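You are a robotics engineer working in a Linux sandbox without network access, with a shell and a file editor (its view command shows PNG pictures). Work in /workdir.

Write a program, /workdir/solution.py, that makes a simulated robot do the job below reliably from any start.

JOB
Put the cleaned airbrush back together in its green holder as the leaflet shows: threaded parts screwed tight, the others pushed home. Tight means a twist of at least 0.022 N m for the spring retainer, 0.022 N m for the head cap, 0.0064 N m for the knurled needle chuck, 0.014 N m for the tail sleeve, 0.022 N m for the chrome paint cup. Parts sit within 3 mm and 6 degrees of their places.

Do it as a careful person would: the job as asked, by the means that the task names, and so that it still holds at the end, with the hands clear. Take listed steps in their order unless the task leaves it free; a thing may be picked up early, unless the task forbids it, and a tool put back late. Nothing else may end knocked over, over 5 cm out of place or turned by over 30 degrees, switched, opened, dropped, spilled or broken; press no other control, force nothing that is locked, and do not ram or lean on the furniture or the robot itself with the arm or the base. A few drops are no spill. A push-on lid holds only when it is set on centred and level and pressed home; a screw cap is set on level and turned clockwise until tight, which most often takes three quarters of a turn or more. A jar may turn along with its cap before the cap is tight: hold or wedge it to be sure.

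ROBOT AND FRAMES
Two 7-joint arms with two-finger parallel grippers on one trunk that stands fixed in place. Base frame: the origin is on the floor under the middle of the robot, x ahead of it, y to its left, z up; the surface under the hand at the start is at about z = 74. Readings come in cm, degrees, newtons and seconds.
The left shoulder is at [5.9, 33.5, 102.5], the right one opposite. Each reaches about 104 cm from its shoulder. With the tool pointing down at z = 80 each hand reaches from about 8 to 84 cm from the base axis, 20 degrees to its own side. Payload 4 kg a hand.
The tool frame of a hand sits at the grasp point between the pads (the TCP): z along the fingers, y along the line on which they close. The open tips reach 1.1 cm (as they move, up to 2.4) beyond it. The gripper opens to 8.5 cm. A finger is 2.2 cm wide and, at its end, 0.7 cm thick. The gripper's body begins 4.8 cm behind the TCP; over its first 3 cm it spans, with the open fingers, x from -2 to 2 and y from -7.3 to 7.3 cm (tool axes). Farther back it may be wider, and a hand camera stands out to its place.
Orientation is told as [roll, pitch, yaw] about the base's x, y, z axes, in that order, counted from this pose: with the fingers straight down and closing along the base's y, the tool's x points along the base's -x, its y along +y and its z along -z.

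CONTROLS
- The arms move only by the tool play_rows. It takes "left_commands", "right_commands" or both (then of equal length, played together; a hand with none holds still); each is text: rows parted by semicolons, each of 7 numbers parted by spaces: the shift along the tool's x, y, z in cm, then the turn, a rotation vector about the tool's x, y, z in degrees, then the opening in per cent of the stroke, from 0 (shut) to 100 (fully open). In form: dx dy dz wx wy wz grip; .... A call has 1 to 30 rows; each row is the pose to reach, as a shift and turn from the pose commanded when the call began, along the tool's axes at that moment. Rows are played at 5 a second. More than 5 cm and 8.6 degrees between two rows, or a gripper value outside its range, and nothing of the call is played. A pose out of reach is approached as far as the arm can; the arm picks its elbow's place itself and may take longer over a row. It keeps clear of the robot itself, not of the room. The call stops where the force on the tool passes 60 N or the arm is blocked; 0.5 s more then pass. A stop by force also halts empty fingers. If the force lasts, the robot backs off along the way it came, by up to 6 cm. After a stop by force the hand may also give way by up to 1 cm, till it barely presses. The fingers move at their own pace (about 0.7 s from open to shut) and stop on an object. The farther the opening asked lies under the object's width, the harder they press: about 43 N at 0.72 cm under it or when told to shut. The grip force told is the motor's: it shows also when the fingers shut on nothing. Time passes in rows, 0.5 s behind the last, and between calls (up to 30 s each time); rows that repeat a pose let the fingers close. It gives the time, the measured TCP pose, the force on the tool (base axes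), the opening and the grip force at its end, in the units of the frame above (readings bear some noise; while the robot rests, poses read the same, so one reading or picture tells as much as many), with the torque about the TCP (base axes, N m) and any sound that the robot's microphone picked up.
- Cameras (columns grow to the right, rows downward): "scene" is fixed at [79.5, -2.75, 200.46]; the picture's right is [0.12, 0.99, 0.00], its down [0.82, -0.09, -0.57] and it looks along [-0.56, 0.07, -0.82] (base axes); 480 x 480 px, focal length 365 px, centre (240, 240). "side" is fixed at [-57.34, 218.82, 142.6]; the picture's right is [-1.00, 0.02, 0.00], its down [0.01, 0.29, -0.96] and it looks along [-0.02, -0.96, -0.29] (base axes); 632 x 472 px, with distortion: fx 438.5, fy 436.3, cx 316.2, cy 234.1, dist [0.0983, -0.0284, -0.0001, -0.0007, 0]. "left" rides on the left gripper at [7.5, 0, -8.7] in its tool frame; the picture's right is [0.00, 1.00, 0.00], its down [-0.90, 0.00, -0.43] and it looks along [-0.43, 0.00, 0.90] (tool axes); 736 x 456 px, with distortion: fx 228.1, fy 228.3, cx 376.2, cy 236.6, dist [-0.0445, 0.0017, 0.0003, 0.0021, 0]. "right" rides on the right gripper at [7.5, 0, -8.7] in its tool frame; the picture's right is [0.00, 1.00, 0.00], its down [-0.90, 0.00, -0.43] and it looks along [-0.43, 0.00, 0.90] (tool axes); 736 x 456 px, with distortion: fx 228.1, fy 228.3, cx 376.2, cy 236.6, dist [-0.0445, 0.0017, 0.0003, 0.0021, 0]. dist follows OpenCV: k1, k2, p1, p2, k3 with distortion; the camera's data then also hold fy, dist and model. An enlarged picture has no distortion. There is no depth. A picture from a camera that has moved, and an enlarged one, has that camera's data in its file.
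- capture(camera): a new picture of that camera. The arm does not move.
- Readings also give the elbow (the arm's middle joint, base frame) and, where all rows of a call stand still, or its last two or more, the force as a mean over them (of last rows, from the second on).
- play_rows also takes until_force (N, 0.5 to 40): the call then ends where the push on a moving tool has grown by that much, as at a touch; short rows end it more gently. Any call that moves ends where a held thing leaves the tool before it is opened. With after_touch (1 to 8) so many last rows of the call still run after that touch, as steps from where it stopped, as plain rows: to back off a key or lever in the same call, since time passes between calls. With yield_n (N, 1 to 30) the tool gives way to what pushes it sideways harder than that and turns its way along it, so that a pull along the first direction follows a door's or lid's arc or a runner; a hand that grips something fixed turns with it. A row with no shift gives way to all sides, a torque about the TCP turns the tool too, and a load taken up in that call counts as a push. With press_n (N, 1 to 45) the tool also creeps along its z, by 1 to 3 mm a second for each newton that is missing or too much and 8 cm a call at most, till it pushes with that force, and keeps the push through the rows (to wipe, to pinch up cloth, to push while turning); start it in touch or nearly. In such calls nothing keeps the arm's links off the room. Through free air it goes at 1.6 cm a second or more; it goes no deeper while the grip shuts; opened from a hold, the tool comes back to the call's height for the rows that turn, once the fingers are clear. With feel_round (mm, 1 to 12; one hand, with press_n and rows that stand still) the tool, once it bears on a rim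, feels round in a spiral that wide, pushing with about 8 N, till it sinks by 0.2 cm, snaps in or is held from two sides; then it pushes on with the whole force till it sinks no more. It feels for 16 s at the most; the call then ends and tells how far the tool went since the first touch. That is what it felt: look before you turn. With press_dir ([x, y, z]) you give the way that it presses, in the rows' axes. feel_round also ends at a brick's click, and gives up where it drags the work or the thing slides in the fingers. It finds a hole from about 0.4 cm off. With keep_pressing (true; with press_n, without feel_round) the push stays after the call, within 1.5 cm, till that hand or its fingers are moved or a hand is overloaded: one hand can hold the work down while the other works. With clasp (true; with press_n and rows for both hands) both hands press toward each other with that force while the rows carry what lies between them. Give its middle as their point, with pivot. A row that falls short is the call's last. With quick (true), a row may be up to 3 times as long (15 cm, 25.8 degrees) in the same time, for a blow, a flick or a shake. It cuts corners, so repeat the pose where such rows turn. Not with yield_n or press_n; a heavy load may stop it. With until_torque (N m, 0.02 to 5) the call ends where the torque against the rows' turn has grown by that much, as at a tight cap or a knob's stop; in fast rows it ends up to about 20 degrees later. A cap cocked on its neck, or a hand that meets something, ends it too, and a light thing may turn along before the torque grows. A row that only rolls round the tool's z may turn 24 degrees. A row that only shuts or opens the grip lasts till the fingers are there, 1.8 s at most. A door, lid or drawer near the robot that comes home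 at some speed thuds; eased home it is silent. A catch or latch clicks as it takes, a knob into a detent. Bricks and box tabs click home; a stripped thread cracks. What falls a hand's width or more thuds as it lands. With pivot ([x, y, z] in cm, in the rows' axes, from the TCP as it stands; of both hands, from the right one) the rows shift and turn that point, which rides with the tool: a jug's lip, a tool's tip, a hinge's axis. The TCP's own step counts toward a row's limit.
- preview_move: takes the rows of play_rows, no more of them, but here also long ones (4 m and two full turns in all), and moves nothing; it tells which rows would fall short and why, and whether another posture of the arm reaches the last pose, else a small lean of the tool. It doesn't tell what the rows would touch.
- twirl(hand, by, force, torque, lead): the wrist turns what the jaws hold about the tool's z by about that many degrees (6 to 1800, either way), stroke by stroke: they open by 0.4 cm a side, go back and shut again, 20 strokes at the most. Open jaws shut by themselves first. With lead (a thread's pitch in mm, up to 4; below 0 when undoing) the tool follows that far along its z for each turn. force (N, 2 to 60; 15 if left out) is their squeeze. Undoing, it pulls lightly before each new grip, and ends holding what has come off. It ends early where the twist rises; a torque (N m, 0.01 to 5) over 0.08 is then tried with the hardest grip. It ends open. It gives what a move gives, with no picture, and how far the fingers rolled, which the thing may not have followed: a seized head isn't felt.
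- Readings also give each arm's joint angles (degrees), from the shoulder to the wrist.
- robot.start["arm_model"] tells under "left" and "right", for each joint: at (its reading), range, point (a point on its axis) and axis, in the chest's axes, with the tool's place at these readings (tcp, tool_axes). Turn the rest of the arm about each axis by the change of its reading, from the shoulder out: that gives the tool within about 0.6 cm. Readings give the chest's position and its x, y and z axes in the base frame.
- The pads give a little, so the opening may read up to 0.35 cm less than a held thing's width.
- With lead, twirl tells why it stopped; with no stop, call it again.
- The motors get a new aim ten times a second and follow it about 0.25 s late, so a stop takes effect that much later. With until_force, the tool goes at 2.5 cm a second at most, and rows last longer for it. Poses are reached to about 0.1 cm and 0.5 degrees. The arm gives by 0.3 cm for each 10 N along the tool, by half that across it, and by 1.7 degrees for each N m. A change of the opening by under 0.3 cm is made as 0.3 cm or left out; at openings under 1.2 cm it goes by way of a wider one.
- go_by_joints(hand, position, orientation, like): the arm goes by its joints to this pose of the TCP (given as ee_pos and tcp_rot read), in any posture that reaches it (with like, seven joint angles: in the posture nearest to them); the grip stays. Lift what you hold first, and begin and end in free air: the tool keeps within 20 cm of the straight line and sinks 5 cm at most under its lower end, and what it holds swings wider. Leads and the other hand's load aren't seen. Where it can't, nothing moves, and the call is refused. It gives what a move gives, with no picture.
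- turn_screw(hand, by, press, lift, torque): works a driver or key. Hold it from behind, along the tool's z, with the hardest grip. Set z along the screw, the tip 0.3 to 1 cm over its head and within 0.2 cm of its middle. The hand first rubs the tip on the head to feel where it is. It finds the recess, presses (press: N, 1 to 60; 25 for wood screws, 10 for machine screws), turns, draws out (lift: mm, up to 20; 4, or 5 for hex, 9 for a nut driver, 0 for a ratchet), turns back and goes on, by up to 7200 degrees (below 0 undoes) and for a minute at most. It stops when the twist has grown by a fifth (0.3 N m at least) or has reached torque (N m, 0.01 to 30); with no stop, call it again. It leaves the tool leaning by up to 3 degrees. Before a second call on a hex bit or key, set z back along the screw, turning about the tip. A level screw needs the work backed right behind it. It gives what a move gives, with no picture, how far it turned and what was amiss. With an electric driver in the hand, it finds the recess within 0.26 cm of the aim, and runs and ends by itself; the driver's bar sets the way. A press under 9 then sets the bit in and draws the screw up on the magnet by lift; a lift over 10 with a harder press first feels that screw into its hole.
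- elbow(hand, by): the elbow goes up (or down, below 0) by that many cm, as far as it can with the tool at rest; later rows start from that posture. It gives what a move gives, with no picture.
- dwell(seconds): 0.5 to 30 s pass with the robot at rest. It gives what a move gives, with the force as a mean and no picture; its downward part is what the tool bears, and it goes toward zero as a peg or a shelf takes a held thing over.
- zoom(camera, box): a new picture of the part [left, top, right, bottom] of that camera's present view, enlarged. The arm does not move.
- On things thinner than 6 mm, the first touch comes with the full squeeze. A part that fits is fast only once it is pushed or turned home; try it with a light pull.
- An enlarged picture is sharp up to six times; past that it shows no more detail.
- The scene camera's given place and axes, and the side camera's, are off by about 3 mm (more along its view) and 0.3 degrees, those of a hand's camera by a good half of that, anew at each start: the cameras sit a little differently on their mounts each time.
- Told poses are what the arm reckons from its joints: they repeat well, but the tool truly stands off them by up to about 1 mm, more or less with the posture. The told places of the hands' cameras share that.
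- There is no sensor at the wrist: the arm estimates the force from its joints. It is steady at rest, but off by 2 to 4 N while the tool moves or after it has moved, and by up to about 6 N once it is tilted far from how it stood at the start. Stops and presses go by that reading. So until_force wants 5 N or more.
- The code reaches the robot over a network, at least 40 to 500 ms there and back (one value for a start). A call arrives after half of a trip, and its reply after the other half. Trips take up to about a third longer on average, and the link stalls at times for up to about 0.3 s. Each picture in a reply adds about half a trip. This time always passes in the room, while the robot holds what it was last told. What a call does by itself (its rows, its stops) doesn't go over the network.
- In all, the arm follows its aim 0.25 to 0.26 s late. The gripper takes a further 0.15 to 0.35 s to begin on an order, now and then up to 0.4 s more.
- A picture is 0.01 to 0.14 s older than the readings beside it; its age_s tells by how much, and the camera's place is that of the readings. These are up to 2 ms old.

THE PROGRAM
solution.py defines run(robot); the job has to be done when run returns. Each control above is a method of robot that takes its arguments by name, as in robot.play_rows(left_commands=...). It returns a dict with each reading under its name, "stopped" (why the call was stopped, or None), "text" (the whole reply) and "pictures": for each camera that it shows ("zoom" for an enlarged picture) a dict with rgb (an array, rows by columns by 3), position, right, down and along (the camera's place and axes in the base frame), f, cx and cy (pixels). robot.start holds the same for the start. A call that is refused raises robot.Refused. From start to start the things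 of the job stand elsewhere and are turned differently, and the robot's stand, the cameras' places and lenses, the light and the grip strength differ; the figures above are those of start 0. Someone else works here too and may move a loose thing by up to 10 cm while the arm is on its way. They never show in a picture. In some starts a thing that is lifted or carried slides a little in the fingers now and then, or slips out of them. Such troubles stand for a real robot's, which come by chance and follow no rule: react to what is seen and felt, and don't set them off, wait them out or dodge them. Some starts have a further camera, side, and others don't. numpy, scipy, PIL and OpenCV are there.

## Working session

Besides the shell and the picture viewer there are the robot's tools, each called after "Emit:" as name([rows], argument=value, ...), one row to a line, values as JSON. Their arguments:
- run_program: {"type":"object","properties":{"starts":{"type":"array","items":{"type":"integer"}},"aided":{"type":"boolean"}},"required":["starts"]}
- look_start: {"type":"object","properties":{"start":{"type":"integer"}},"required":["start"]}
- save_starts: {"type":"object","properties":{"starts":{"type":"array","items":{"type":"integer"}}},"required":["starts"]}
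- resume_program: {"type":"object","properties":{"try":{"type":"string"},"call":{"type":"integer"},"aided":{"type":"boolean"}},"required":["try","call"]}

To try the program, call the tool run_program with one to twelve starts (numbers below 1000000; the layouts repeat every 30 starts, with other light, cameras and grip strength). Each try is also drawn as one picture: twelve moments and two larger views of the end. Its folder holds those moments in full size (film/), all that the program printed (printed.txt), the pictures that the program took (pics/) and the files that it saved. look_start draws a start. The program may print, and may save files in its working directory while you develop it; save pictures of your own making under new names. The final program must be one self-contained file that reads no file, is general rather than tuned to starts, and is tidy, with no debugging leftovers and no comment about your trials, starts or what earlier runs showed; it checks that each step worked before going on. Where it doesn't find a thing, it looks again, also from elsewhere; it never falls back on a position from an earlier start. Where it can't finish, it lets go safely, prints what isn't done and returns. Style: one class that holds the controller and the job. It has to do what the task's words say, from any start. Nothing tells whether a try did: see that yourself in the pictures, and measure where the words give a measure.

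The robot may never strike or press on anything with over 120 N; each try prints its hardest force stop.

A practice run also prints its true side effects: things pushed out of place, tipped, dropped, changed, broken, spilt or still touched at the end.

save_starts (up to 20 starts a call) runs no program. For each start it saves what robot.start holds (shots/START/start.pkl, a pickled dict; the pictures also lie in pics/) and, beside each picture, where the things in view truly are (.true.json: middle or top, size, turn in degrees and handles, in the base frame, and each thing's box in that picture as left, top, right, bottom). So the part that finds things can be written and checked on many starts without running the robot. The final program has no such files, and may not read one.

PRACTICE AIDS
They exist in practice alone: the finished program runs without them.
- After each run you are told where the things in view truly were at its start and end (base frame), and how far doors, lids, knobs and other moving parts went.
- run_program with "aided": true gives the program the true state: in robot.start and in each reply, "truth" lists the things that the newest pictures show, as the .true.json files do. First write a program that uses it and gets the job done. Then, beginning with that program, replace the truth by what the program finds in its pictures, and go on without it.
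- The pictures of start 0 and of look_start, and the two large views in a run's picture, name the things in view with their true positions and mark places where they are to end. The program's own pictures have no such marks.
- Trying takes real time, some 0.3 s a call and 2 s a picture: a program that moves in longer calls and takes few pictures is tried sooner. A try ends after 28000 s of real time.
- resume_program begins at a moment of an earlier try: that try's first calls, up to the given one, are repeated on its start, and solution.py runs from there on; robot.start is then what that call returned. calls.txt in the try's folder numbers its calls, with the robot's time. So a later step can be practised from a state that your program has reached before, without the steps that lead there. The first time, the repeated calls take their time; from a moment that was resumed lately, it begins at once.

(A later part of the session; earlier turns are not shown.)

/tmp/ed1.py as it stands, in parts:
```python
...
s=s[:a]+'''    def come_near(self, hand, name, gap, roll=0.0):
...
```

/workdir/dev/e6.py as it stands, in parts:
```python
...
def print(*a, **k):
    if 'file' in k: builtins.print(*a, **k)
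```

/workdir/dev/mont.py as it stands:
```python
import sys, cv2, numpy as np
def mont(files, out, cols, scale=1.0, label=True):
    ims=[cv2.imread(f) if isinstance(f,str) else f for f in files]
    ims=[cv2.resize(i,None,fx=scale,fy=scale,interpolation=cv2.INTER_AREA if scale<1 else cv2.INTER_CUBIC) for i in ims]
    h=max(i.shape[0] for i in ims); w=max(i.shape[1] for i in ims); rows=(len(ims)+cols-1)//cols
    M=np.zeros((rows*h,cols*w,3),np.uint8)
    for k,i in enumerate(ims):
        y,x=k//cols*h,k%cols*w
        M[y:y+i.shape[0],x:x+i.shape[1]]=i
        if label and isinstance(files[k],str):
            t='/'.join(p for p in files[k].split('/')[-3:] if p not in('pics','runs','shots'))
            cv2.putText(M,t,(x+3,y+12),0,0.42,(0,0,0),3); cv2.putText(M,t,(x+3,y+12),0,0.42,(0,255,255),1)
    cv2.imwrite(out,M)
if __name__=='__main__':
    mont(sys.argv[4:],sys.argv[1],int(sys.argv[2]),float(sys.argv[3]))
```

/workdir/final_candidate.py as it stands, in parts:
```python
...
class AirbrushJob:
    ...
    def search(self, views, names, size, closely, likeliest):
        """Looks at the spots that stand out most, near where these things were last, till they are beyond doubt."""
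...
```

```bash
cd /workdir; cat src/00_head.py src/07_things.py; ls dev/*.md *.md notes* 2>/dev/null
```

```text
"""Puts the airbrush back together in its holder, in the order of the leaflet.

Lengths are in cm, angles in degrees and forces in N; places are in the base
frame unless a name or comment says otherwise.
"""
import itertools
import re
import warnings

import cv2
import numpy as np
from scipy import ndimage, optimize, spatial
from scipy.spatial.transform import Rotation

X, Y, Z = np.eye(3)
HANDS = ("left", "right")
OTHER = {"left": "right", "right": "left"}
SIDE = {"left": 1, "right": -1}
TOOL_DOWN = np.diag([-1.0, 1.0, -1.0])
STROKE = 8.5
ATTEMPTS = 12
ELBOW_ROOM = 56
MAST_AT = -4
CAMERA_AT = np.array([7.5, 0.0, -8.7])
CAMERA_AXES = np.array([[0.0, 1.0, 0.0], [-0.9026, 0.0, -0.4305], [-0.4305, 0.0, 0.9026]]).T

TABLE_TOP = 74.0
BOARD_TOP = 74.9
CLEAR_HEIGHT = 93.0
UPRIGHT = np.eye(3)


class Trouble(Exception):
    """A step did not work out."""


class Missed(Trouble):
    """The fingers have shut on nothing."""


def unit(v):
    v = np.asarray(v, float)
    return v / np.linalg.norm(v)


def turn(axis, degrees):
    return Rotation.from_rotvec(unit(axis) * degrees, degrees=True).as_matrix()


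def frame(z, x):
    """The axes whose z is the one given and whose x lies nearest to the one given."""
    z = unit(z)
    x = unit(np.asarray(x, float) - z * np.dot(x, z))
    return np.stack([x, np.cross(z, x), z], axis=1)


def angle_between(a, b):
    return float(np.degrees(np.arccos(np.clip(unit(a) @ unit(b), -1, 1))))


def heading(way):
    return float(np.degrees(np.arctan2(way[1], way[0])) % 360)


def across(way, length=1.0):
    """Two ways square to this one."""
    return frame(way, X if abs(unit(way)[0]) < 0.9 else Y).T[:2] * length


def spun(rotation):
    return Rotation.from_rotvec(rotation, degrees=True).as_matrix()


def lattice(ways, counts):
    """Even steps along each of the ways, that many to either side."""
    spans = [np.linspace(-1, 1, 2 * int(count) + 1) for count in counts]
    return np.stack(np.meshgrid(*spans), axis=-1).reshape(-1, len(ways)) @ ways if spans else np.zeros((1, 3))


def joined(outer, inner):
    """A pose (a place and axes) given within another one, in the wider frame."""
    return outer[0] + outer[1] @ inner[0], outer[1] @ inner[1]


def undone(pose):
    return -pose[1].T @ pose[0], pose[1].T


def within(outer, pose):
    """A pose as it stands within another one."""
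    return joined(undone(outer), pose)


def tip_reach(width):
    """How far the finger tips stand beyond the TCP at this opening."""
    return np.sqrt(5.7 ** 2 - (width / 2 - 0.535) ** 2) - 3.28

# ------------------------------------------------------------------------ things
# A part's origin is the middle of its leading end, and its z runs back from there.

SECTIONS = {
    "trigger": [(0, 0), (0, 0.1), (0.12, 0.19), (0.6, 0.19), (0.6, 0.38), (0.76, 0.38), (0.76, 0.235), (1.6, 0.235),
                (1.6, 0.6), (2.0, 0.6), (2.0, 0)],
    "tube": [(0, 0), (0, 0.44), (0.5, 0.44), (0.5, 0.23), (4.4, 0.23), (4.4, 0.15), (3.4, 0.15), (3.4, 0)],
    "spring": [(0, 0.28), (0, 0.41), (1.4, 0.41), (1.4, 0.28), (0, 0.28)],
    "retainer": [(0, 0.28), (0, 0.41), (0.64, 0.41), (0.64, 0.61), (1.25, 0.61), (1.25, 0.39), (1.66, 0.39), (1.66, 0.28), (0, 0.28)],
    "nozzle": [(0, 0), (0, 0.17), (0.08, 0.225), (0.55, 0.225), (0.55, 0.37), (0.85, 0.37), (0.85, 0.3), (1.8, 0.085), (1.8, 0)],
    "cap": [(0, 0.48), (0, 0.66), (0.95, 0.66), (1.85, 0.46), (2.3, 0.46), (2.3, 0.35), (1.3, 0.35), (0, 0.48)],
    "needle": [(0, 0), (0, 0.02), (1.2, 0.07), (11.9, 0.07), (11.9, 0)],
    "chuck": [(0, 0.26), (0, 0.44), (0.7, 0.44), (1.2, 0.33), (1.2, 0.11), (0.7, 0.11), (0.7, 0.26), (0, 0.26)],
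    "tail": [(0, 0.48), (0, 0.66), (2.0, 0.66), (5.35, 0.41), (5.7, 0.2), (5.7, 0), (3, 0), (3, 0.48), (0, 0.48)],
    "cup": [(0, 0.36), (0, 0.54), (0.7, 0.54), (1.88, 1.31), (3.4, 1.31), (3.4, 1.21), (1.88, 1.21), (0.7, 0.36), (0, 0.36)],
    "lid": [(0, 0), (0, 1.15), (0.55, 1.15), (0.55, 1.4), (0.8, 1.4), (0.95, 0.6), (1.8, 0.6), (1.8, 0)],
}
PARTS = {name: [turned(section)] for name, section in SECTIONS.items()}
COIL_PITCH = 0.29

# On the board: where a part stands (from the board's middle and top), and its stand's radii and height.
STANDS = {
    "trigger": ((-9.5, -11.5, 1.2), 0.5, 0.25, 1.8),
    "tube": ((-2.5, -11.5, 0), 0.88, 0.48, 1.2),
    "spring": ((4.5, -11.5, 1.4), 0.46, 0.2, 1.4),
    "retainer": ((-9.5, -18.5, 1.15), 0.7, 0.5, 1.72),
    "chuck": ((-2.5, -18.5, 1.6), 0.44, 0.2, 1.6),
    "tail": ((4.5, -18.5, 0), 0, 0, 0),
    "needle": ((-2.5, -25.4, 0), 0.5, 0.11, 4.5),
    "nozzle": ((-6.0, 11.5, 1.45), 0.41, 0.25, 2.0),
    "cap": ((2.0, 11.5, 1.2), 0.65, 0.3, 1.2),
}

# On the barrel, in the leaflet's order: where a part ends up, the way it stands out, and how far it goes in.
SEATS = {
    "trigger": (0.25 * Z, Z, 0.65),
    "tube": (-0.4 * Y, -Y, 2.6),
    "spring": (-2.35 * Y, -Y, 2.45),
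    "retainer": (-2.38 * Y, -Y, 2.42),
    "nozzle": (4.05 * Y, Y, 0.55),
    "cap": (4.0 * Y, Y, 1.85),
    "needle": (5.27 * Y, -Y, 10.07),
    "chuck": (-4.15 * Y, -Y, 2.15),
    "tail": (-3.55 * Y, -Y, 2.75),
    "cup": (2.15 * Y + 0.8 * Z, Z, 0.5),
    "lid": (2.15 * Y + 3.65 * Z, Z, 0.55),
}

# The rearmost place of the airbrush that is stout enough to show well.
TUBE_END = np.array([0.0, -4.8, 0.0])

# The twist that the threaded parts get (N m): well over what counts as tight.
TWISTS = {"retainer": 0.04, "cap": 0.04, "chuck": 0.014, "tail": 0.028, "cup": 0.04}

# How near to its leading end the finger tips come on a part held from behind, and how far
# from that end the pads reach on a part held by its front.
GRIPS = {
    "trigger": (1.1, 1.0), "tube": (3.2, 2.9), "spring": (0.8, 0.6), "retainer": (0.72, 0.58),
    "nozzle": (0.45, 0.35), "cap": (0.48, 0.4), "needle": (10.9, 5.0), "chuck": (0.25, 0.3),
    "tail": (0.7, 0.65), "cup": (1.9, 0.65), "lid": (0.95, 0.9),
}
FIRST_NEEDLE_GRIP = 6.8

# A second grip on a part that is on the barrel keeps behind the nozzle's collar and behind the retainer.
LAST_GRIPS = {"nozzle": 0.92, "tube": 3.75}

# Parts that slide over a pushed one and may pop it out of its seat.
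MAY_LOOSEN = {"retainer": "tube", "chuck": "needle"}

# How far from upright a loose part may come to rest.
RESTING_TILTS = {
    "trigger": (0, 40, 76, 110, 180), "tube": (0, 70, 93, 116), "spring": (0, 90), "retainer": (0, 73, 90, 118, 180),
    "nozzle": (0, 76, 104), "cap": (0, 96, 180), "needle": (83, 90, 97), "chuck": (0, 90, 180), "tail": (0, 75, 93, 110),
    "cup": (0, 69, 94, 180), "lid": (0, 18, 40, 65, 90, 128, 155, 180),
}


def length_of(name):
    return max(height for height, _ in SECTIONS[name])


def girth(name, low, high):
    """A part's greatest width between two heights."""
    solid = PARTS[name][0]["solid"][max(0, int(low * 100)):int(high * 100)]
    return (np.flatnonzero(solid.any(axis=0)).max() + 1) / 50


def ring(outer, inner, height, at=(0, 0, 0)):
    return turned([(0, inner), (0, outer), (height, outer), (height, inner), (0, inner)], at)


def stand_of(name):
    """A part's stand, in the part's axes."""
    place, outer, inner, height = STANDS[name]
    return [ring(outer, inner, height, (0, 0, -place[2]))] if height else []


# The barrel's origin is where its stem meets its axis; y points to its front and z up.
BARREL = [
    turned([(-3.0, 0.54), (-3.0, 0.65), (3.0, 0.65), (4.0, 0.58), (4.0, 0.435), (4.52, 0.435), (4.6, 0.39), (4.6, 0.305),
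            (4.0, 0.305), (4.0, 0), (-1, 0), (-1, 0.54), (-3.0, 0.54)], along=Y),
    turned([(0.4, 0), (0.4, 0.5), (2.4, 0.5), (2.6, 0.42), (3.4, 0.42), (3.4, 0)], along=-Z),
    turned([(0.4, 0), (0.4, 0.42), (0.9, 0.42), (0.9, 0.25), (0.4, 0.25)]),
    turned([(0.4, 0), (0.4, 0.42), (0.8, 0.42), (0.8, 0.33), (1.3, 0.33), (1.3, 0.2), (0.4, 0.2)], at=(0, 2.15, 0)),
]

# The holder's origin is under its socket, on what it stands on; its axes are those of the barrel in it.
FOOT_SIZE = np.array([7.5, 10.9, 1.46])
HOLDER = [
    block(FOOT_SIZE * Z / 2, FOOT_SIZE),
    turned([(1.6, 0.73), (1.6, 1.0), (5.56, 1.0), (5.56, 0.73), (1.6, 0.73)]),
    *(block((0, y, 3.96), (1.0, 0.56, 4.72)) for y in (-1.93, 2.82)),
    *(block((0, y, 6.42), (2.08, 0.56, 0.2)) for y in (-1.93, 2.82)),
    *(block((x, y, 6.9), (0.3, 0.56, 0.76)) for y in (-1.93, 2.82) for x in (-0.89, 0.89)),
]
BARREL_HEIGHT = 7.15

MODELS = dict(PARTS, barrel=BARREL, holder=HOLDER)

# The least agreement of a model with the pictures that counts as seeing the thing.
CLEAR = dict.fromkeys(PARTS, 0.42) | dict(barrel=0.36, holder=0.42)

# Things are looked for in this order, each kind at its own size: from high above, and then from close by.
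SEARCH_ORDER = [(["holder"], 11, False), (["barrel"], 4, False), (["cup", "lid"], 3.5, False),
                (["cup", "lid", "tail", "tube"], 3.5, True), (["needle"], 4, True),
                (["trigger", "spring", "retainer", "nozzle", "cap", "chuck"], 1.2, True)]

# The board's origin is the middle of its top; x points away from the robot and y along it.
MAT_MIDDLE, MAT_SIZE = np.array([-1.93, -3.35, 0]), np.array([21.8, 52.7, 0.002])
BOARD_SIZE = np.array([28.0, 72.0])
BOARD = [block((0, 0, -0.45), (*BOARD_SIZE, 0.9))]
LABEL_MIDDLE, LABEL_SIZE = np.array([-12.7, 29.8]), np.array([2.6, 11.0])
FIXTURES = [ring(1.0, 0.58, 0.3, (-6, 19, 0)), ring(1.5, 1.22, 1.06, (2, 19, 0)),
            *(piece for name in STANDS for piece in placed(stand_of(name), np.array(STANDS[name][0])))]

# Places on the board: where the barrel goes into the holder, and where level hands reach both its ends.
# There the holder stands a little askew, which keeps the right wrist off the stands.
LOADING_PLACES, WORK_PLACE, WORK_SKEW = [(7.0, 0.0), (-8.5, 0.0)], (-11.7, 9.0), -4.0
PARKING = [(5, 27), (0, 31), (9, 32), (10, 24), (6, -31), (11, -25)]
SPARE_PLACES = [(2, 0), (8, 3), (8, -4), (-4, 0)]
LEAFLET_FOOT, LEAFLET_LEAN = 15.5, 0.6


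def pad_faces(width):
    """The sides of the finger pads that face the hand's camera, in the tool's axes."""
    return [block((1.1, side * (width / 2 + 0.415), tip_reach(width) - 2.045), (0.002, 0.51, 3.41)) for side in (-1, 1)]


def fingers(width):
    """The fingers, as far as they hide other things, in the tool's axes."""
    tip = tip_reach(width)
    return [block((0, side * (width / 2 + y), tip - z), size, drawn=False) for side in (-1, 1)
            for y, z, size in ((0.34, 2.45, (2.3, 0.8, 4.9)), (1.0, 4.0, (2.0, 1.0, 6.0)), (2.0, 6.0, (3.2, 2.5, 4.0)))]


# The hand behind its fingers: the knuckles, the body with the camera, and the wrist.
HAND_BODY = [block((0, 0, -6.4), (4.0, 14.0, 3.2)), block((2.05, 0, -10.0), (14.9, 7.5, 5.0)), block((0, 0, -20), (8.0, 8.0, 16.0))]
BODY_CORNERS = np.concatenate([piece["at"] + lattice(np.diag(piece["half"]), (1, 1, 1)) for piece in HAND_BODY])
```

```bash
cd /workdir; for s in 20 22 23 24 26 28 29 33 42; do f=runs/064_start$s/log.txt; a=$(grep -n "push_home left nozzle" $f | head -1 | cut -d: -f1); b=$(grep -n "fit_part cap" $f | head -1 | cut -d: -f1); echo "$s: $(sed -n "${a},${b}p" $f | grep -E -- "-> push|-> short|>>|grip_again|push_home" | grep -v == | sed -E 's/.*-> push ([^ ]+) short ([^ ]+).*/\1N:\2/; s/.*-> short ([^ ]+).*/v\1/; s/.*>> (.{0,40}).*/[\1]/; s/.*grip_again.*/AGAIN/; s/.*push_home left nozzle/PH/' | tr '\n' ' ')"; done; f=runs/059_start14/log.txt; a=$(grep -n "push_home left nozzle" $f | head -1 | cut -d: -f1); sed -n "$a,$((a+22))p" $f | grep -v == | cut -c1-170
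```

```text
20: PH 18 9.9N:0.45 12.5N:0.36 15.7N:0.16 [heard: snap] v0.05 
22: PH 18 9.3N:0.51 13.4N:0.40 17.1N:0.27 [heard: snap] v0.01 
23: PH 18 9.7N:0.50 12.2N:0.41 16.5N:0.32 19.3N:0.21 [heard: snap] v0.04 
24: PH 18 9.5N:0.51 12.7N:0.30 [heard: snap] v0.08 
26: PH 18 9.1N:0.59 13.7N:0.49 17.2N:0.43 19.8N:0.33 [left hand out of reach, approached as fa] v0.47 AGAIN PH 24 9.8N:0.47 13.6N:0.41 17.0N:0.31 18.5N:0.23 23.1N:0.15 [heard: snap] v0.03 
28: PH 18 9.2N:0.50 13.0N:0.36 15.8N:0.22 [heard: snap] v-0.04 
29: PH 18 10.0N:0.47 12.4N:0.31 15.9N:0.24 [heard: snap] v0.02 
33: PH 18 9.1N:0.47 12.0N:0.46 16.5N:0.29 [heard: snap] v0.06 
42: PH 18 9.3N:0.58 13.4N:0.50 15.0N:0.36 18.3N:0.25 [heard: snap] v0.03 
  #249 push_home left nozzle 18
    #249 creep left nozzle -0.28 9
      #250 -> push 10.3 short 0.46 [29.38 15.46 81.98] dF [-2.7 10.4  0.1] w 0.68
    #251 creep left nozzle -0.33999999999999997 12
      #252 -> push 13.8 short 0.41 [29.39 15.38 82.01] dF [-1.4 13.9  0.7] w 0.68
    #253 creep left nozzle -0.4 15
      #255 -> push 15.7 short 0.33 [29.39 15.26 82.02] dF [-2.4 15.8  1.9] w 0.68
    #256 creep left nozzle -0.45999999999999996 18
      #258 -> push 19.1 short 0.27 [29.38 15.1  82.  ] dF [-1.2 19.2  1.3] w 0.68
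  #262 measure_short left nozzle
    #263 fit54 measure_short s0.55 by [-0.03 -0.28  0.  ] [-0.  -0.1 -0.2] 0.2s
    #263 -> short 0.12 [29.31 13.02 81.89] t90.0 h87.6 true [29.3, 13.0, 82.0] y177 t93 barrel [29.09  7.96 81.89] true [29.1, 8.4, 80.6] y-22 t90
  #263 grip_again left nozzle
    #270 squeeze left nozzle 0.5
      #271 -> l [29.43, 15.46, 81.84] F [ 1.4  1.7 -0.7] w 0.44 39 [40.6, 89.8, 128.1] [-31.  79.  -3. 126. 120. -74.  20.]
  #271 push_home left nozzle 24
    #271 creep left nozzle -0.28 9
      #273 -> push 9.1 short 0.09 [29.49 15.35 81.82] dF [-1.2  9.2  1.8] w 0.44
    #274 >> heard: snap
  #277 measure_short left nozzle
    #278 fit55 measure_short s0.62 by [-0.03 -0.37  0.  ] [-0.  -0.1 -0.6] 0.2s
```

```bash
cd /workdir; f=runs/064_start42/log.txt; a=$(grep -n "fit_part needle" $f | head -1 | cut -d: -f1); sed -n "$a,\$p" $f | grep -v "== state\|creep right" | cut -c1-190 | head -120
```

```text
#606 fit_part needle
  #606 take needle
    #606 pick_up needle
      #611 grasp right needle
        #622 locate needle
          #622 fit102 locate s0.69 by [0.01 0.01 0.  ] [0. 0. 0.] 0.3s
          #622 -> [ 49.57 -31.88  80.85] t0.0 h0.0 
        #626 locate needle
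          #626 fit103 locate s0.68 by [-0.02  0.03  0.  ] [0. 0. 0.] 0.1s
          #626 -> [ 49.55 -31.85  80.85] t0.0 h0.0 
        #630 squeeze right needle 0.14 False
          #631 -> r [49.59, -31.85, 84.1] F [ 0.1 -2.   1.9] w 0.13 31 [0.2, 0.0, -150.1] [  37.   42.   56.  107.  138.  -55. -112.]
  #633 steady_barrel left
    #641 locate holder
      #641 fit104 locate s0.54 by [ 0.08 -0.1  -0.05] [-0.   0.   0.1] 6.1s
      #641 -> [40.52  2.36 78.49] t0.0 h86.3 
    #645 locate holder
      #645 fit105 locate s0.43 by [ 0.03 -0.    0.  ] [0. 0. 0.] 1.0s
      #645 -> [40.54  2.36 78.49] t0.0 h86.3 
    #651 squeeze left barrel 1.3
      #652 -> l [40.59, 2.79, 83.77] F [-1.6 -0.4  0.2] w 1.28 39 [0.0, 0.0, 86.6] [ 71.  41.  48. 102. 143. -54. -94.]
  #652 line_up right needle
    #657 sight right needle
      #663 fit106 sight s0.37 by [-0.08  0.3   0.24] [0. 0. 0.] 1.9s
      #664 fit107 agreeing s0.28 by [ 0.08 -0.49 -0.11] [0. 0. 0.] 0.7s
    #664 measure_held right
      #664 fit108 measure_held s0.92 by [-0.04  0.08  0.29] [ 0.  -0.5 -0. ] 1.1s
      #664 fit109 measure_held s0.92 by [-0.04  0.08  0.14] [ 0.  -0.4 -0. ] 3.6s
      #664 -> in hand [-0.07  0.08  9.34] [ 0.01  0.   -1.  ] [39.91 -9.56 81.99] t89.4 h266.9 
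  #664 enter right needle
    #671 slide_in right needle 4.039916732020504
        #674 -> push 5.7 short 10.13 [ 39.57 -11.49  82.24] dF [-1.  -5.7  0.9] w 0.13
    #676 slide_in right needle 4.039916732020504
        #679 -> push 5.7 short 10.15 [ 39.66 -11.51  82.24] dF [ 0.4 -5.8  1.6] w 0.13
    #681 slide_in right needle 4.039916732020504
        #688 -> push 5.2 short 8.91 [ 39.71 -10.26  82.33] dF [ 0.7 -5.2  1.9] w 0.13
        #690 -> push 7.6 short 8.80 [ 39.69 -10.14  82.36] dF [-1.1 -7.6  1. ] w 0.13
        #693 -> push 9.1 short 8.81 [ 39.73 -10.12  82.32] dF [ 0.3 -9.1  2.8] w 0.13
        #694 -> push 8.3 short 8.80 [ 39.74 -10.09  82.29] dF [-1.2 -8.2  1.7] w 0.13
    #696 slide_in right needle 4.039916732020504
        #699 -> push 5.9 short 8.81 [ 39.59 -10.09  82.33] dF [ 1.2 -6.   1.1] w 0.13
        #701 -> push 7.8 short 8.80 [ 39.63 -10.07  82.29] dF [-0.  -7.8  1.8] w 0.13
        #702 -> push 8.4 short 8.78 [ 39.62 -10.04  82.26] dF [ 1.1 -8.5  1.2] w 0.13
        #703 -> push 8.7 short 8.80 [ 39.67 -10.02  82.27] dF [ 0.7 -8.8 -0.3] w 0.13
    #705 slide_in right needle 4.039916732020504
        #708 -> push 5.7 short 8.79 [ 39.53 -10.02  82.25] dF [ 1.2 -5.8  1.6] w 0.13
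        #711 -> push 8.9 short 8.78 [39.52 -9.99 82.2 ] dF [-0.2 -8.9  0.3] w 0.13
        #713 -> push 9.3 short 8.76 [39.55 -9.95 82.17] dF [ 0.2 -9.4  2.8] w 0.13
        #714 -> push 7.9 short 8.74 [39.6  -9.92 82.19] dF [ 0.1 -7.9  2. ] w 0.13
    #716 slide_in right needle 4.039916732020504
        #719 -> push 5.4 short 8.73 [39.56 -9.9  82.18] dF [ 0.5 -5.4  1.3] w 0.13
        #721 -> push 8.5 short 8.72 [39.58 -9.87 82.13] dF [-0.5 -8.5  2.9] w 0.13
        #723 -> push 9.8 short 8.71 [39.6  -9.84 82.13] dF [-1.1 -9.8  0.9] w 0.13
        #724 -> push 8.0 short 8.70 [39.59 -9.81 82.13] dF [-0.2 -8.  -0.2] w 0.13
    #726 slide_in right needle 4.039916732020504
        #729 -> push 7.1 short 8.69 [39.67 -9.8  82.14] dF [-0.1 -7.1  1.5] w 0.13
        #732 -> push 8.9 short 8.67 [39.68 -9.76 82.11] dF [-0.8 -8.8  2.6] w 0.13
        #733 -> push 8.8 short 8.67 [39.67 -9.72 82.12] dF [-1.1 -8.8  2.5] w 0.13
        #734 -> push 7.8 short 8.65 [39.67 -9.69 82.13] dF [-0.1 -7.8 -0.1] w 0.13
    #736 slide_in right needle 4.039916732020504
        #739 -> push 5.3 short 8.64 [39.81 -9.71 82.21] dF [-2.7 -5.2  1.4] w 0.13
        #741 -> push 9.3 short 8.63 [39.83 -9.69 82.17] dF [-3.  -9.1  1.8] w 0.13
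        #744 -> push 9.2 short 8.65 [39.86 -9.66 82.19] dF [-2.5 -9.1  0.1] w 0.13
        #745 -> push 10.2 short 8.64 [39.89 -9.63 82.21] dF [ -2.4 -10.1   1.4] w 0.13
    #747 slide_in right needle 4.039916732020504
        #750 -> push 5.7 short 8.68 [39.85 -9.65 82.37] dF [-2.8 -5.6  1.4] w 0.13
        #752 -> push 7.8 short 8.66 [39.88 -9.62 82.38] dF [-2.2 -7.7  1. ] w 0.13
        #755 -> push 10.1 short 8.60 [39.93 -9.56 82.34] dF [-2.8 -9.9  0.9] w 0.13
        #756 -> push 9.8 short 8.60 [39.88 -9.53 82.33] dF [-1.8 -9.7  0.4] w 0.13
    #758 slide_in right needle 4.039916732020504
        #761 -> push 7.5 short 8.63 [39.79 -9.51 82.37] dF [-1.1 -7.4  0.8] w 0.13
        #764 -> push 8.6 short 8.63 [39.8  -9.49 82.36] dF [ 0.3 -8.7  0.5] w 0.13
        #765 -> push 8.8 short 8.62 [39.85 -9.47 82.34] dF [-0.5 -8.8  1.8] w 0.13
        #766 -> push 9.5 short 8.60 [39.84 -9.44 82.35] dF [-1.1 -9.5  1.5] w 0.13
    #768 slide_in right needle 4.039916732020504
        #771 -> push 6.2 short 8.61 [39.72 -9.43 82.41] dF [ 1.3 -6.3  1.2] w 0.13
        #773 -> push 8.8 short 8.61 [39.74 -9.41 82.39] dF [-0.1 -8.8 -0.3] w 0.13
        #774 -> push 7.9 short 8.60 [39.73 -9.39 82.4 ] dF [-0.2 -7.9  0.3] w 0.13
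        #775 -> push 8.4 short 8.59 [39.72 -9.37 82.39] dF [-0.1 -8.4  1.4] w 0.13
    #777 slide_in right needle 4.039916732020504
        #781 -> push 6.3 short 8.60 [39.61 -9.37 82.39] dF [ 1.9 -6.4  1.3] w 0.13
        #782 -> push 7.6 short 8.58 [39.6  -9.34 82.3 ] dF [ 1.5 -7.7  0.7] w 0.13
        #785 -> push 9.6 short 8.61 [39.59 -9.32 82.31] dF [-0.5 -9.6  1.3] w 0.13
        #786 -> push 8.6 short 8.60 [39.57 -9.29 82.31] dF [ 2.4 -8.7  1.1] w 0.13
    #788 slide_in right needle 4.039916732020504
        #792 -> push 6.7 short 8.59 [39.54 -9.29 82.2 ] dF [ 2.1 -6.8  2.3] w 0.13
        #794 -> push 7.6 short 8.56 [39.55 -9.25 82.13] dF [ 1.3 -7.7  1.1] w 0.13
        #796 -> push 8.1 short 8.56 [39.55 -9.22 82.11] dF [ 1.4 -8.2  2.5] w 0.13
        #797 -> push 8.7 short 8.54 [39.56 -9.18 82.12] dF [ 0.8 -8.8  0.9] w 0.13
    #799 slide_in right needle 4.039916732020504
        #803 -> push 6.7 short 8.55 [39.55 -9.18 82.08] dF [ 2.1 -6.8  2.4] w 0.13
        #804 -> push 7.9 short 8.54 [39.56 -9.16 82.06] dF [ 1.3 -8.   1. ] w 0.13
        #807 -> push 9.6 short 8.56 [39.55 -9.16 82.07] dF [ 0.7 -9.7  1.2] w 0.13
        #808 -> push 9.7 short 8.52 [39.54 -9.12 82.05] dF [ 0.3 -9.7  2.1] w 0.13
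    #810 slide_in right needle 4.039916732020504
        #813 -> push 7.4 short 8.50 [39.61 -9.09 82.04] dF [-1.5 -7.3  2. ] w 0.13
        #815 -> push 8.5 short 8.50 [39.62 -9.07 82.05] dF [-0.9 -8.5  1. ] w 0.13
        #817 -> push 7.8 short 8.49 [39.63 -9.04 82.08] dF [-2.2 -7.7  2.6] w 0.13
        #818 -> push 8.7 short 8.48 [39.66 -9.01 82.05] dF [ 0.1 -8.7  1.4] w 0.13
    #820 slide_in right needle 4.039916732020504
        #823 -> push 5.9 short 8.49 [39.73 -9.   82.13] dF [-1.5 -5.8  0.8] w 0.13
        #826 -> push 8.5 short 8.50 [39.72 -8.98 82.09] dF [-2.4 -8.4  1.2] w 0.13
        #827 -> push 7.6 short 8.49 [39.75 -8.96 82.12] dF [-2.3 -7.4  0.3] w 0.13
        #828 -> push 8.2 short 8.45 [39.76 -8.93 82.1 ] dF [-2.8 -8.1  2.1] w 0.13
    #831 TROUBLE the needle doesn't go in ['enter', 'work_in']
    #831  l [40.55, 3.5, 83.76] F [ 1.1 -6.9  0.7] w 1.28 39 [-0.1, -0.1, 85.8] [ 71.  41.  48. 103. 143. -53. -93.]
    #831  r [39.4, -12.17, 82.21] F [ 0.7  4.4 -2.6] w 0.13 32 [-146.2, 89.4, 119.9] [-29.  78. -13. 118. 109. -73.  10.]
#831 recover
#837 set_up
  #837 move_holder
#837 fit_part needle
  #837 take needle
  #840 steady_barrel left
    #848 locate holder
      #848 fit110 locate s0.53 by [0.02 0.71 0.03] [ 0.  -0.  -0.6] 5.3s
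      #848 -> [40.57  3.07 78.51] t0.0 h85.8 
    #852 locate holder
      #852 fit111 locate s0.47 by [-0.   -0.01  0.  ] [0. 0. 0.] 1.1s
      #852 -> [40.56  3.06 78.51] t0.0 h85.8 
    #853 squeeze left barrel 1.3
```

```bash
cd /workdir; f=runs/064_start42/log.txt; sed -n '/#853 squeeze left barrel/,$p' $f | grep -v "== state\|creep right" | cut -c1-170 | awk 'NR<=16 || NR%9==0' | head -32; cat > dev/sg.py <<'E'
import glob,re,sys,collections
T=collections.defaultdict(list)
for f in sorted(glob.glob('runs/%s_*/log.txt'%sys.argv[1])):
    L=open(f).read().split('\n'); part=None
    for i,l in enumerate(L):
        m=re.search(r'sight (left|right) (\w+)$',l)
        if m: part=m.group(2)
        m=re.search(r'fit\d+ sight s(\S+) by \[(.*?)\]',l)
        if m:
            a=re.search(r'agreeing s(\S+) by \[(.*?)\]',L[i+1]); big=lambda t:max(abs(float(x)) for x in t.split())
            T[part].append('%s:%s/%.2f|%s'%(f.split('start')[1][:2],m.group(1)[1:],big(m.group(2)),a and '%s/%.2f'%(a.group(1)[1:],big(a.group(2)))))
for k,v in T.items(): print(k,' '.join(v).replace('0.','.'))
E
python3 dev/sg.py 064
```

```text
    #853 squeeze left barrel 1.3
      #854 -> l [40.57, 3.56, 83.9] F [ 0.6 -2.  -0.6] w 1.28 39 [-0.1, 0.1, 85.7] [ 71.  41.  48. 103. 143. -53. -92.]
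  #854 line_up right needle
    #859 sight right needle
      #865 fit112 sight s0.39 by [-0.12  0.37  0.22] [0. 0. 0.] 1.7s
      #866 fit113 agreeing s0.27 by [ 0.11 -0.56 -0.12] [0. 0. 0.] 0.6s
    #866 measure_held right
      #866 fit114 measure_held s0.83 by [ 0.16 -0.03 -0.06] [-0.   0.5  0. ] 0.9s
      #866 fit115 measure_held s0.84 by [ 0.17 -0.03 -0.14] [-0.   0.8  0. ] 2.8s
      #866 -> in hand [0.1  0.05 9.2 ] [-0.01  0.   -1.  ] [39.65 -9.1  82.18] t90.9 h265.5 
  #866 enter right needle
    #873 slide_in right needle 4.177714805248681
        #877 -> push 5.8 short 9.97 [ 39.4  -10.43  82.25] dF [-0.3 -5.8  0.9] w 0.13
    #879 slide_in right needle 4.177714805248681
        #883 -> push 6.0 short 9.96 [ 39.45 -10.42  82.25] dF [-0.  -6.   1.3] w 0.13
    #885 slide_in right needle 4.177714805248681
        #896 -> push 8.3 short 8.62 [39.53 -9.06 82.27] dF [-1.4 -8.2  1.4] w 0.13
        #914 -> push 5.3 short 8.58 [39.37 -8.93 82.24] dF [ 1.5 -5.4  0.8] w 0.13
    #932 slide_in right needle 4.177714805248681
trigger 20:.58/.20|.44/.06 21:.58/.38|.40/.24 22:.56/.22|.49/.04 23:.59/.28|.49/.06 24:.58/.14|.49/.10 25:.53/.03|.45/.01 26:.50/.04|.40/.08 27:.53/.09|.40/.13 28:.54/.21|.46/.05 29:.57/.17|.45/.10 33:.53/.02|.45/.01 42:.54/.28|.43/.05
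tube 20:.48/.19|.42/.16 21:.50/.13|.41/.10 22:.55/.20|.43/.20 23:.51/.05|.43/.06 24:.55/.30|.45/.26 25:.55/.12|.41/.15 26:.54/.16|.38/.19 27:.57/.14|.44/.21 28:.53/.18|.43/.16 29:.64/.13|.41/.12 33:.56/.17|.41/.18 42:.55/.30|.46/.29
spring 20:.79/.01|.63/.20 21:.76/.03|.67/.12 22:.77/.13|.62/.22 23:.76/.11|.62/.14 24:.77/.06|.66/.30 25:.80/.05|.64/.13 26:.78/.05|.61/.19 27:.78/.03|.64/.21 28:.76/.03|.63/.16 29:.77/.06|.62/.18 33:.77/.06|.64/.14 42:.78/.06|.67/.36
retainer 20:.64/.02|.52/.19 21:.61/.02|.52/.09 22:.63/.04|.45/.30 23:.66/.07|.48/.10 24:.64/.06|.52/.34 25:.66/.07|.55/.19 26:.65/.02|.48/.25 27:.65/.05|.55/.20 28:.66/.04|.53/.17 29:.62/.08|.50/.12 33:.62/.10|.49/.27 42:.60/.02|.52/.37
nozzle 20:.56/.14|.49/.07 21:.55/.14|.45/.12 22:.57/.09|.45/.10 23:.57/.10|.47/.09 24:.57/.12|.47/.11 25:.58/.04|.46/.05 26:.58/.06|.51/.11 26:.56/.04|.53/.10 27:.55/.11|.45/.11 27:.55/.08|.46/.08 28:.58/.06|.47/.06 29:.55/.05|.49/.04 33:.56/.05|.50/.04 42:.58/.09|.47/.05
cap 20:.54/.04|.59/.04 22:.63/.07|.58/.10 23:.50/.08|.58/.10 24:.51/.08|.54/.10 26:.53/.06|.59/.11 28:.62/.07|.63/.06 29:.58/.04|.61/.05 33:.49/.14|.53/.08 42:.62/.07|.61/.03
needle 20:.41/.31|.48/.16 22:.40/.21|.27/.39 23:.37/.10|.47/.11 24:.39/.34|.29/.48 26:.40/.32|.24/.46 26:.39/.22|.49/.25 28:.39/.12|.45/.12 29:.39/.12|.48/.10 33:.40/.25|.25/.39 42:.37/.30|.28/.49 42:.39/.37|.27/.56
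chuck 20:.46/.03|.51/.14 22:.45/.08|.58/.23 23:.45/.11|.50/.06 24:.44/.03|.36/.46 26:.46/.05|.54/.24 28:.45/.04|.49/.13 29:.44/.02|.51/.13 33:.44/.07|.52/.19
tail 20:.36/.03|.42/.22 22:.41/.11|.47/.13 23:.41/.06|.46/.05 24:.33/.06|.44/.35 28:.39/.05|.48/.07 29:.33/.08|.45/.07 33:.44/.34|.38/.12
cup 20:.51/.09|.41/.06 22:.50/.14|.41/.10 24:.46/.13|.40/.15 28:.48/.05|.39/.02 29:.48/.05|.41/.02 33:.49/.09|.38/.04
lid 20:.46/.49|.69/.45 29:.55/.11|.66/.10 33:.57/.07|.61/.04
```

```bash
cd /workdir; show(){ f=runs/064_start$1/log.txt; n=$(grep -n "TROUBLE $2" $f | sed -n "${5:-1}p" | cut -d: -f1); echo "=== $1 $2"; sed -n "$((n-$3)),$((n+$4))p" $f | grep -v "== state" | cut -c1-200; }; show 24 stopped 16 6; show 24 "the barrel is not" 6 3; show 25 "the fingers meet" 10 2; show 27 "the barrel doesn" 22 3; show 26 "a camera" 8 3
```

```text
=== 24 stopped
          #87 -> [52.9   8.58 78.46] t0.0 h90.1 
        #91 locate holder
          #91 fit32 locate s0.63 by [ 0.03 -0.13  0.  ] [0. 0. 0.] 0.5s
          #91 -> [52.93  8.45 78.46] t0.0 h90.1 
        #97 squeeze left holder 2.0 False
          #98 -> l [52.93, 8.79, 81.02] F [-0.2 -1.2  1. ] w 1.84 44 [0.1, 0.0, -89.9] [ 52.  50.  43.  88. 142. -57.  93.]
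      #98 put_down left 89.89209772995872
    #107 grasp left barrel
      #116 locate barrel
        #116 fit33 locate s0.46 by [ 0.27 -0.04 -0.06] [-0.  -0.  -4.1] 1.1s
        #116 -> [43.2   6.99 75.48] t90.0 h269.9 
      #125 locate barrel
        #125 fit34 locate s0.41 by [-0.08 -0.05  0.05] [0. 0. 0.] 0.2s
        #125 -> [43.12  6.94 75.53] t90.0 h269.9 
      #131 squeeze left barrel 7.6 False
        #132 >> stopped in row 2 (left hand): the force on the tool passed its limit at 60 N (the readings are from after the stop); the commanded pose is now the measured one
        #132 TROUBLE stopped in row 2 (left hand): the force on the tool passed its limit at 60 N (the readings are from after the stop); the commanded pose is now the measured one ['squeeze', 'move',
        #132  l [44.63, 6.49, 77.86] F [ 8.6  6.5 32.5] w 5.04 0 [0.4, 30.0, 0.0] [ 38.  60.  24.  71. 150. -84.  -8.]
        #132  r [51.9, -15.48, 105.89] F [-1.2 -0.4  0. ] w 2.24 0 [0.1, 0.0, 0.1] [ 54.  33.  60.  73. 152. -89.   2.]
#132 recover
#136 set_up
  #136 seat_barrel
=== 24 the barrel is not
  #136 seat_barrel
    #136 move_holder
    #136 grasp left barrel
      #144 locate barrel
        #144 fit35 locate s0.29 by [-1.07  0.43 -0.1 ] [0.  0.  4.9] 1.2s
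        #144 TROUBLE the barrel is not where it was ['locate', 'give_up_place']
        #144  l [45.79, 6.91, 79.61] F [ 0.6 -3.8 -0.6] w 8.48 0 [0.1, 29.8, -0.1] [ 37.  59.  24.  69. 150. -87.  -8.]
        #144  r [51.87, -15.52, 105.89] F [-0.5  1.7  0.9] w 2.24 0 [0.1, 0.0, 0.1] [ 54.  33.  60.  73. 152. -89.   2.]
#144 recover
=== 25 the fingers meet
  #55 put_elsewhere lid
    #55 grasp left lid
      #64 locate lid
        #64 fit28 locate s0.89 by [ 0.05 -0.05 -0.01] [-0.1 -0.3 -0. ] 2.8s
        #64 fit29 locate s0.89 by [-0.01 -0.   -0.  ] [-0.  0. -0.] 1.9s
        #64 -> [36.3  -5.23 75.8 ] t0.0 h0.0 
      #68 locate lid
        #68 fit30 locate s0.18 by [ 0.32  0.26 -0.  ] [0. 0. 0.] 0.4s
        #68 -> [36.3  -5.23 75.8 ] t0.0 h0.0 
      #69 squeeze left lid 1.2 True
        #71 TROUBLE the fingers meet 0.00 cm on the lid, not 1.20 ['squeeze']
        #71  l [36.31, -5.26, 78.27] F [-1.   0.1  1.4] w 2.28 0 [0.1, 0.1, -0.1] [ 72.  46.  33.  98. 147. -46. -24.]
        #71  r [42.03, -36.46, 105.91] F [0.6 0.8 0.6] w 2.23 0 [-0.1, 0.2, 0.1] [ 58.  26.  93.  97. 154. -85.  38.]
=== 27 the barrel doesn
          #77 -> [56.04 -1.79 78.52] t0.0 h186.0 
        #78 squeeze right holder 2.0 False
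          #79 -> r [55.75, -1.72, 81.1] F [ 1.1  1.6 -1.9] w 1.82 47 [0.1, -0.1, 5.9] [ 53.  56.  43.  74. 142. -65.  -1.]
      #79 put_down right -6.044670927044791
    #88 grasp right barrel
      #97 locate barrel
        #97 fit30 locate s0.53 by [-0.02 -0.19 -0.02] [-0.   0.  -1.1] 1.0s
        #97 -> [41.04 -5.87 75.52] t90.0 h87.8 
      #101 locate barrel
        #101 fit31 locate s0.53 by [-0.12  0.01  0.07] [0. 0. 0.] 0.2s
        #101 -> [40.93 -5.86 75.59] t90.0 h87.8 
      #102 squeeze right barrel 7.6 False
        #103 -> r [41.94, -5.86, 76.85] F [ 1.  -0.6  0.1] w 7.62 47 [0.1, 29.9, -2.0] [ 40.  59.  25.  78. 147. -79.  -7.]
    #110 locate holder
      #110 fit32 locate s0.68 by [-0.09 -0.01  0.17] [-0.   0.   0.6] 2.4s
      #110 -> [56.68 -6.43 78.71] t0.0 h180.6 
    #110 fit33 agreeing s0.61 by [0.14 0.02 0.07] [0. 0. 0.] 0.4s
    #110 fit34 agreeing s0.71 by [-0.12 -0.01 -0.04] [0. 0. 0.] 0.3s
    #110 measure_held right
      #110 fit35 measure_held s0.50 by [ 0.1   0.   -0.07] [-0.  -2.5 -0. ] 0.7s
      #110 fit36 measure_held s0.50 by [ 0.1   0.   -0.07] [-0.  -2.5 -0. ] 1.2s
      #110 -> in hand [-0.55 -0.84  1.  ] [-0.84 -0.   -0.54] [55.95 -6.49 84.95] t2.6 h180.0 
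    #113 TROUBLE the barrel doesn't go into the holder ['seat_barrel']
    #113  l [50.65, 17.84, 105.9] F [-0.8 -0.9  1.8] w 3.65 0 [-0.1, -0.1, 0.0] [ 54.  30.  61.  77. 154. -87.   4.]
    #113  r [55.94, -7.58, 83.29] F [ 1.6 -1.3 -1.3] w 7.62 47 [-0.4, -57.7, 91.0] [ -2.  54.  -2.  95. 110. -62. 145.]
#113 recover
=== 26 a camera
      #893 -> [28.24 11.2  78.54] t0.0 h86.6 
    #894 squeeze left barrel 1.3
      #895 -> l [28.29, 11.7, 83.93] F [ 1.1 -0.2  1.4] w 1.28 44 [0.0, 0.0, 86.5] [ 88.  30.  60. 130. 139. -42. -85.]
  #895 line_up right needle
    #900 sight right needle
      #906 fit126 sight s0.40 by [-0.04  0.32  0.1 ] [0. 0. 0.] 1.8s
      #907 fit127 agreeing s0.24 by [ 0.08 -0.46 -0.09] [0. 0. 0.] 0.6s
      #907 TROUBLE a camera doesn't show the airbrush clearly ['sight', 'agreeing']
      #907  l [28.29, 11.7, 83.93] F [1.3 0.2 1.1] w 1.28 44 [0.0, 0.0, 86.5] [ 88.  30.  60. 130. 139. -42. -85.]
      #907  r [27.26, -4.13, 82.1] F [ 0.6  4.8 -3. ] w 0.13 37 [-89.5, 65.1, 176.7] [-17.  89. -10. 138.  92. -74.  21.]
#907 recover
```

```bash
cd /workdir; for r in 057 058 059 060; do python3 dev/sg.py $r | grep "^needle"; done; grep -A2 "sight right needle" runs/05[789]_*/log.txt runs/060_*/log.txt | grep -E "agreeing s0.[23]" | cut -c1-130; cat dev/sm.py; cat dev/off.py; ls runs/064_start42 | head -5; ls runs/064_start42/pics | sed -n '200,212p'
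```

```text
needle 0/:.43/.18|.31/.15 11:.51/.08|.45/.12 14:.51/.14|.35/.27 15:.52/.15|.34/.34 17:.48/.20|.44/.20 19:.50/.12|.44/.12 3/:.58/.17|.49/.02 6/:.48/.18|.47/.22 8/:.51/.17|.49/.13 9/:.51/.29|.46/.21
runs/057_start0/log.txt-      #1184 fit126 agreeing s0.31 by [-0.05 -0.15 -0.03] [0. 0. 0.] 0.5s
runs/057_start14/log.txt-      #1075 fit115 agreeing s0.35 by [-0.01 -0.27 -0.06] [0. 0. 0.] 0.7s
runs/057_start15/log.txt-      #1171 fit134 agreeing s0.34 by [-0.   -0.34 -0.07] [0. 0. 0.] 0.6s
exec(open('/workdir/dev/off.py').read())
ims = []
for x in sys.argv[1:]:
    run, n = x.split(':')
    V, model, at, axes, a, k, r = loadfit(run + '/../' + run + '/../' + run if 0 else run, n) if 0 else (lambda t: ([dict(v, rgb=cv2.imdecode(v['rgb'], 1)) for v in t[0]], *t[1:]))(pickle.loads(zlib.decompress(open(f'runs/{run}/fit{n}.pkz', 'rb').read())))
    for im in show(V, model, *r[:2]): cv2.putText(im, f'{run[4:]} {n} s{r[2]:.2f}', (4, 14), 0, .5, (0, 255, 255)); ims.append(im)
mont(ims, 'v/a.png', min(4, len(ims)))
import glob, os, sys
os.chdir('/workdir'); sys.path.insert(0, 'dev')
exec(''.join(open(f).read() for f in sorted(glob.glob('src/[0-8]*.py')) + ['dev/consts.py', 'dev/dbg.py']))
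from mont import mont
J = Dev(types.SimpleNamespace(start=pickle.load(open('shots/0/start.pkl', 'rb'))))
def load(f):
    v, T, P = pickle.load(open(f + '.pkl', 'rb'))
    if 'place' not in v: v = J.as_view('left', v); T = {t['name']: t for t in T}
    return v, T, P
def ray(v, px): return unit(v['axes'] @ np.r_[(np.array(px, float) - v['centre']) / v['focal'], 1])
def circles(v, base, axis, prof, scale=2, box=None, col=(0, 0, 255)):
    im = cv2.resize(v['rgb'][:, :, ::-1], None, fx=scale, fy=scale, interpolation=cv2.INTER_CUBIC); A = frame(axis, [0.3, 0.5, 0.81])
    t = np.radians(np.arange(0, 360, 10))
    for h, r in prof:
        for p in J.project(v, np.array(base) + A[:, 2] * h + r * (np.outer(np.cos(t), A[:, 0]) + np.outer(np.sin(t), A[:, 1]))):
            cv2.circle(im, tuple(int(round((x + .5) * scale - .5)) for x in p), 1, col, -1)
    return im if box is None else im[box[1] * scale:box[3] * scale, box[0] * scale:box[2] * scale]
def rect(v, base, axis, h0, h1, r=1.0, ppc=200, grid=0.5):
    """picture laid on the plane through the axis that faces the camera; axis runs to the right"""
    axis = unit(axis); base = np.array(base, float); side = unit(np.cross(axis, v['place'] - base))
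    hs = np.arange(h0, h1, 1 / ppc); rs = np.arange(-r, r, 1 / ppc)
    P = base + hs[None, :, None] * axis + rs[:, None, None] * side
    im = cv2.remap(v['rgb'][:, :, ::-1], J.project(v, P).astype(np.float32), None, cv2.INTER_CUBIC)
    for h in np.arange(np.ceil(h0 / .1) * .1, h1, .1):
        big = abs(h / grid - round(h / grid)) < 1e-3; x = int((h - h0) * ppc)
        cv2.line(im, (x, 0), (x, 14 if big else 6), (0, 255, 255)); cv2.line(im, (x, len(rs)), (x, len(rs) - (14 if big else 6)), (0, 255, 255))
        if big:
            cv2.putText(im, '%.1f' % h, (x - 10, 26), 0, .4, (0, 255, 255))
            for q in np.arange(-np.floor(r / .1) * .1, r, .1): cv2.circle(im, (x, int((q + r) * ppc)), 2 if abs(q / .5 - round(q / .5)) < 1e-3 else 1, (0, 0, 255), -1)
    return im
def overlay(v, model, scale=2, around=None, size=(360, 360), pixels=5):
    im = cv2.resize(v['rgb'][:, :, ::-1], None, fx=scale, fy=scale, interpolation=cv2.INTER_CUBIC)
    pts, ang = J.drawing(v, model + v.get('hiding', []), pixels); sp = (J.project(v, pts) + .5) * scale - .5
    for p in sp: cv2.circle(im, tuple(int(round(x)) for x in p), 1, (0, 0, 255), -1)
    c = (sp.min(0) + sp.max(0)) / 2 if around is None else (J.project(v, around) + .5) * scale
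    return cv2.getRectSubPix(im, size, tuple(map(float, c))) if size else im
def tru(T, name): return [t for n, t in T.items() if name in n][0]
def loadfit(run, n):
    V, model, at, axes, a, k, r = pickle.loads(zlib.decompress(open(f'runs/{run}/fit{n}.pkz', 'rb').read()))
    return [dict(v, rgb=cv2.imdecode(v['rgb'], 1)) for v in V], model, at, axes, a, k, r
def show(V, model, at, axes, size=380):
    out = []
    for v in V:
        pts, _ = J.drawing(v, placed(model, at, axes), 6); sp = J.project(v, pts if len(pts) else at[None]); span = max(np.ptp(sp, axis=0).max() * 1.3, 130); sc = size / span; c = (sp.min(0) + sp.max(0)) / 2
        M = np.array([[sc, 0, size / 2 - c[0] * sc], [0, sc, size / 2 - c[1] * sc]]); im = cv2.warpAffine(v['rgb'][:, :, ::-1], M, (size, size), flags=cv2.INTER_CUBIC if sc > 1 else cv2.INTER_AREA)
        for p in J.project(v, J.drawing(v, placed(model, at, axes), 7 / sc)[0]): cv2.circle(im, tuple(int(round(x)) for x in M @ [*p, 1]), 1, (0, 0, 255), -1)
        out.append(im)
    return out
calls.txt
film
film.png
log.txt
pics
600_zoom.png
602_zoom.json
602_zoom.png
603_zoom.json
603_zoom.png
604_zoom.json
604_zoom.png
662_zoom.json
662_zoom.png
676_zoom.json
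676_zoom.png
678_zoom.json
678_zoom.png
```

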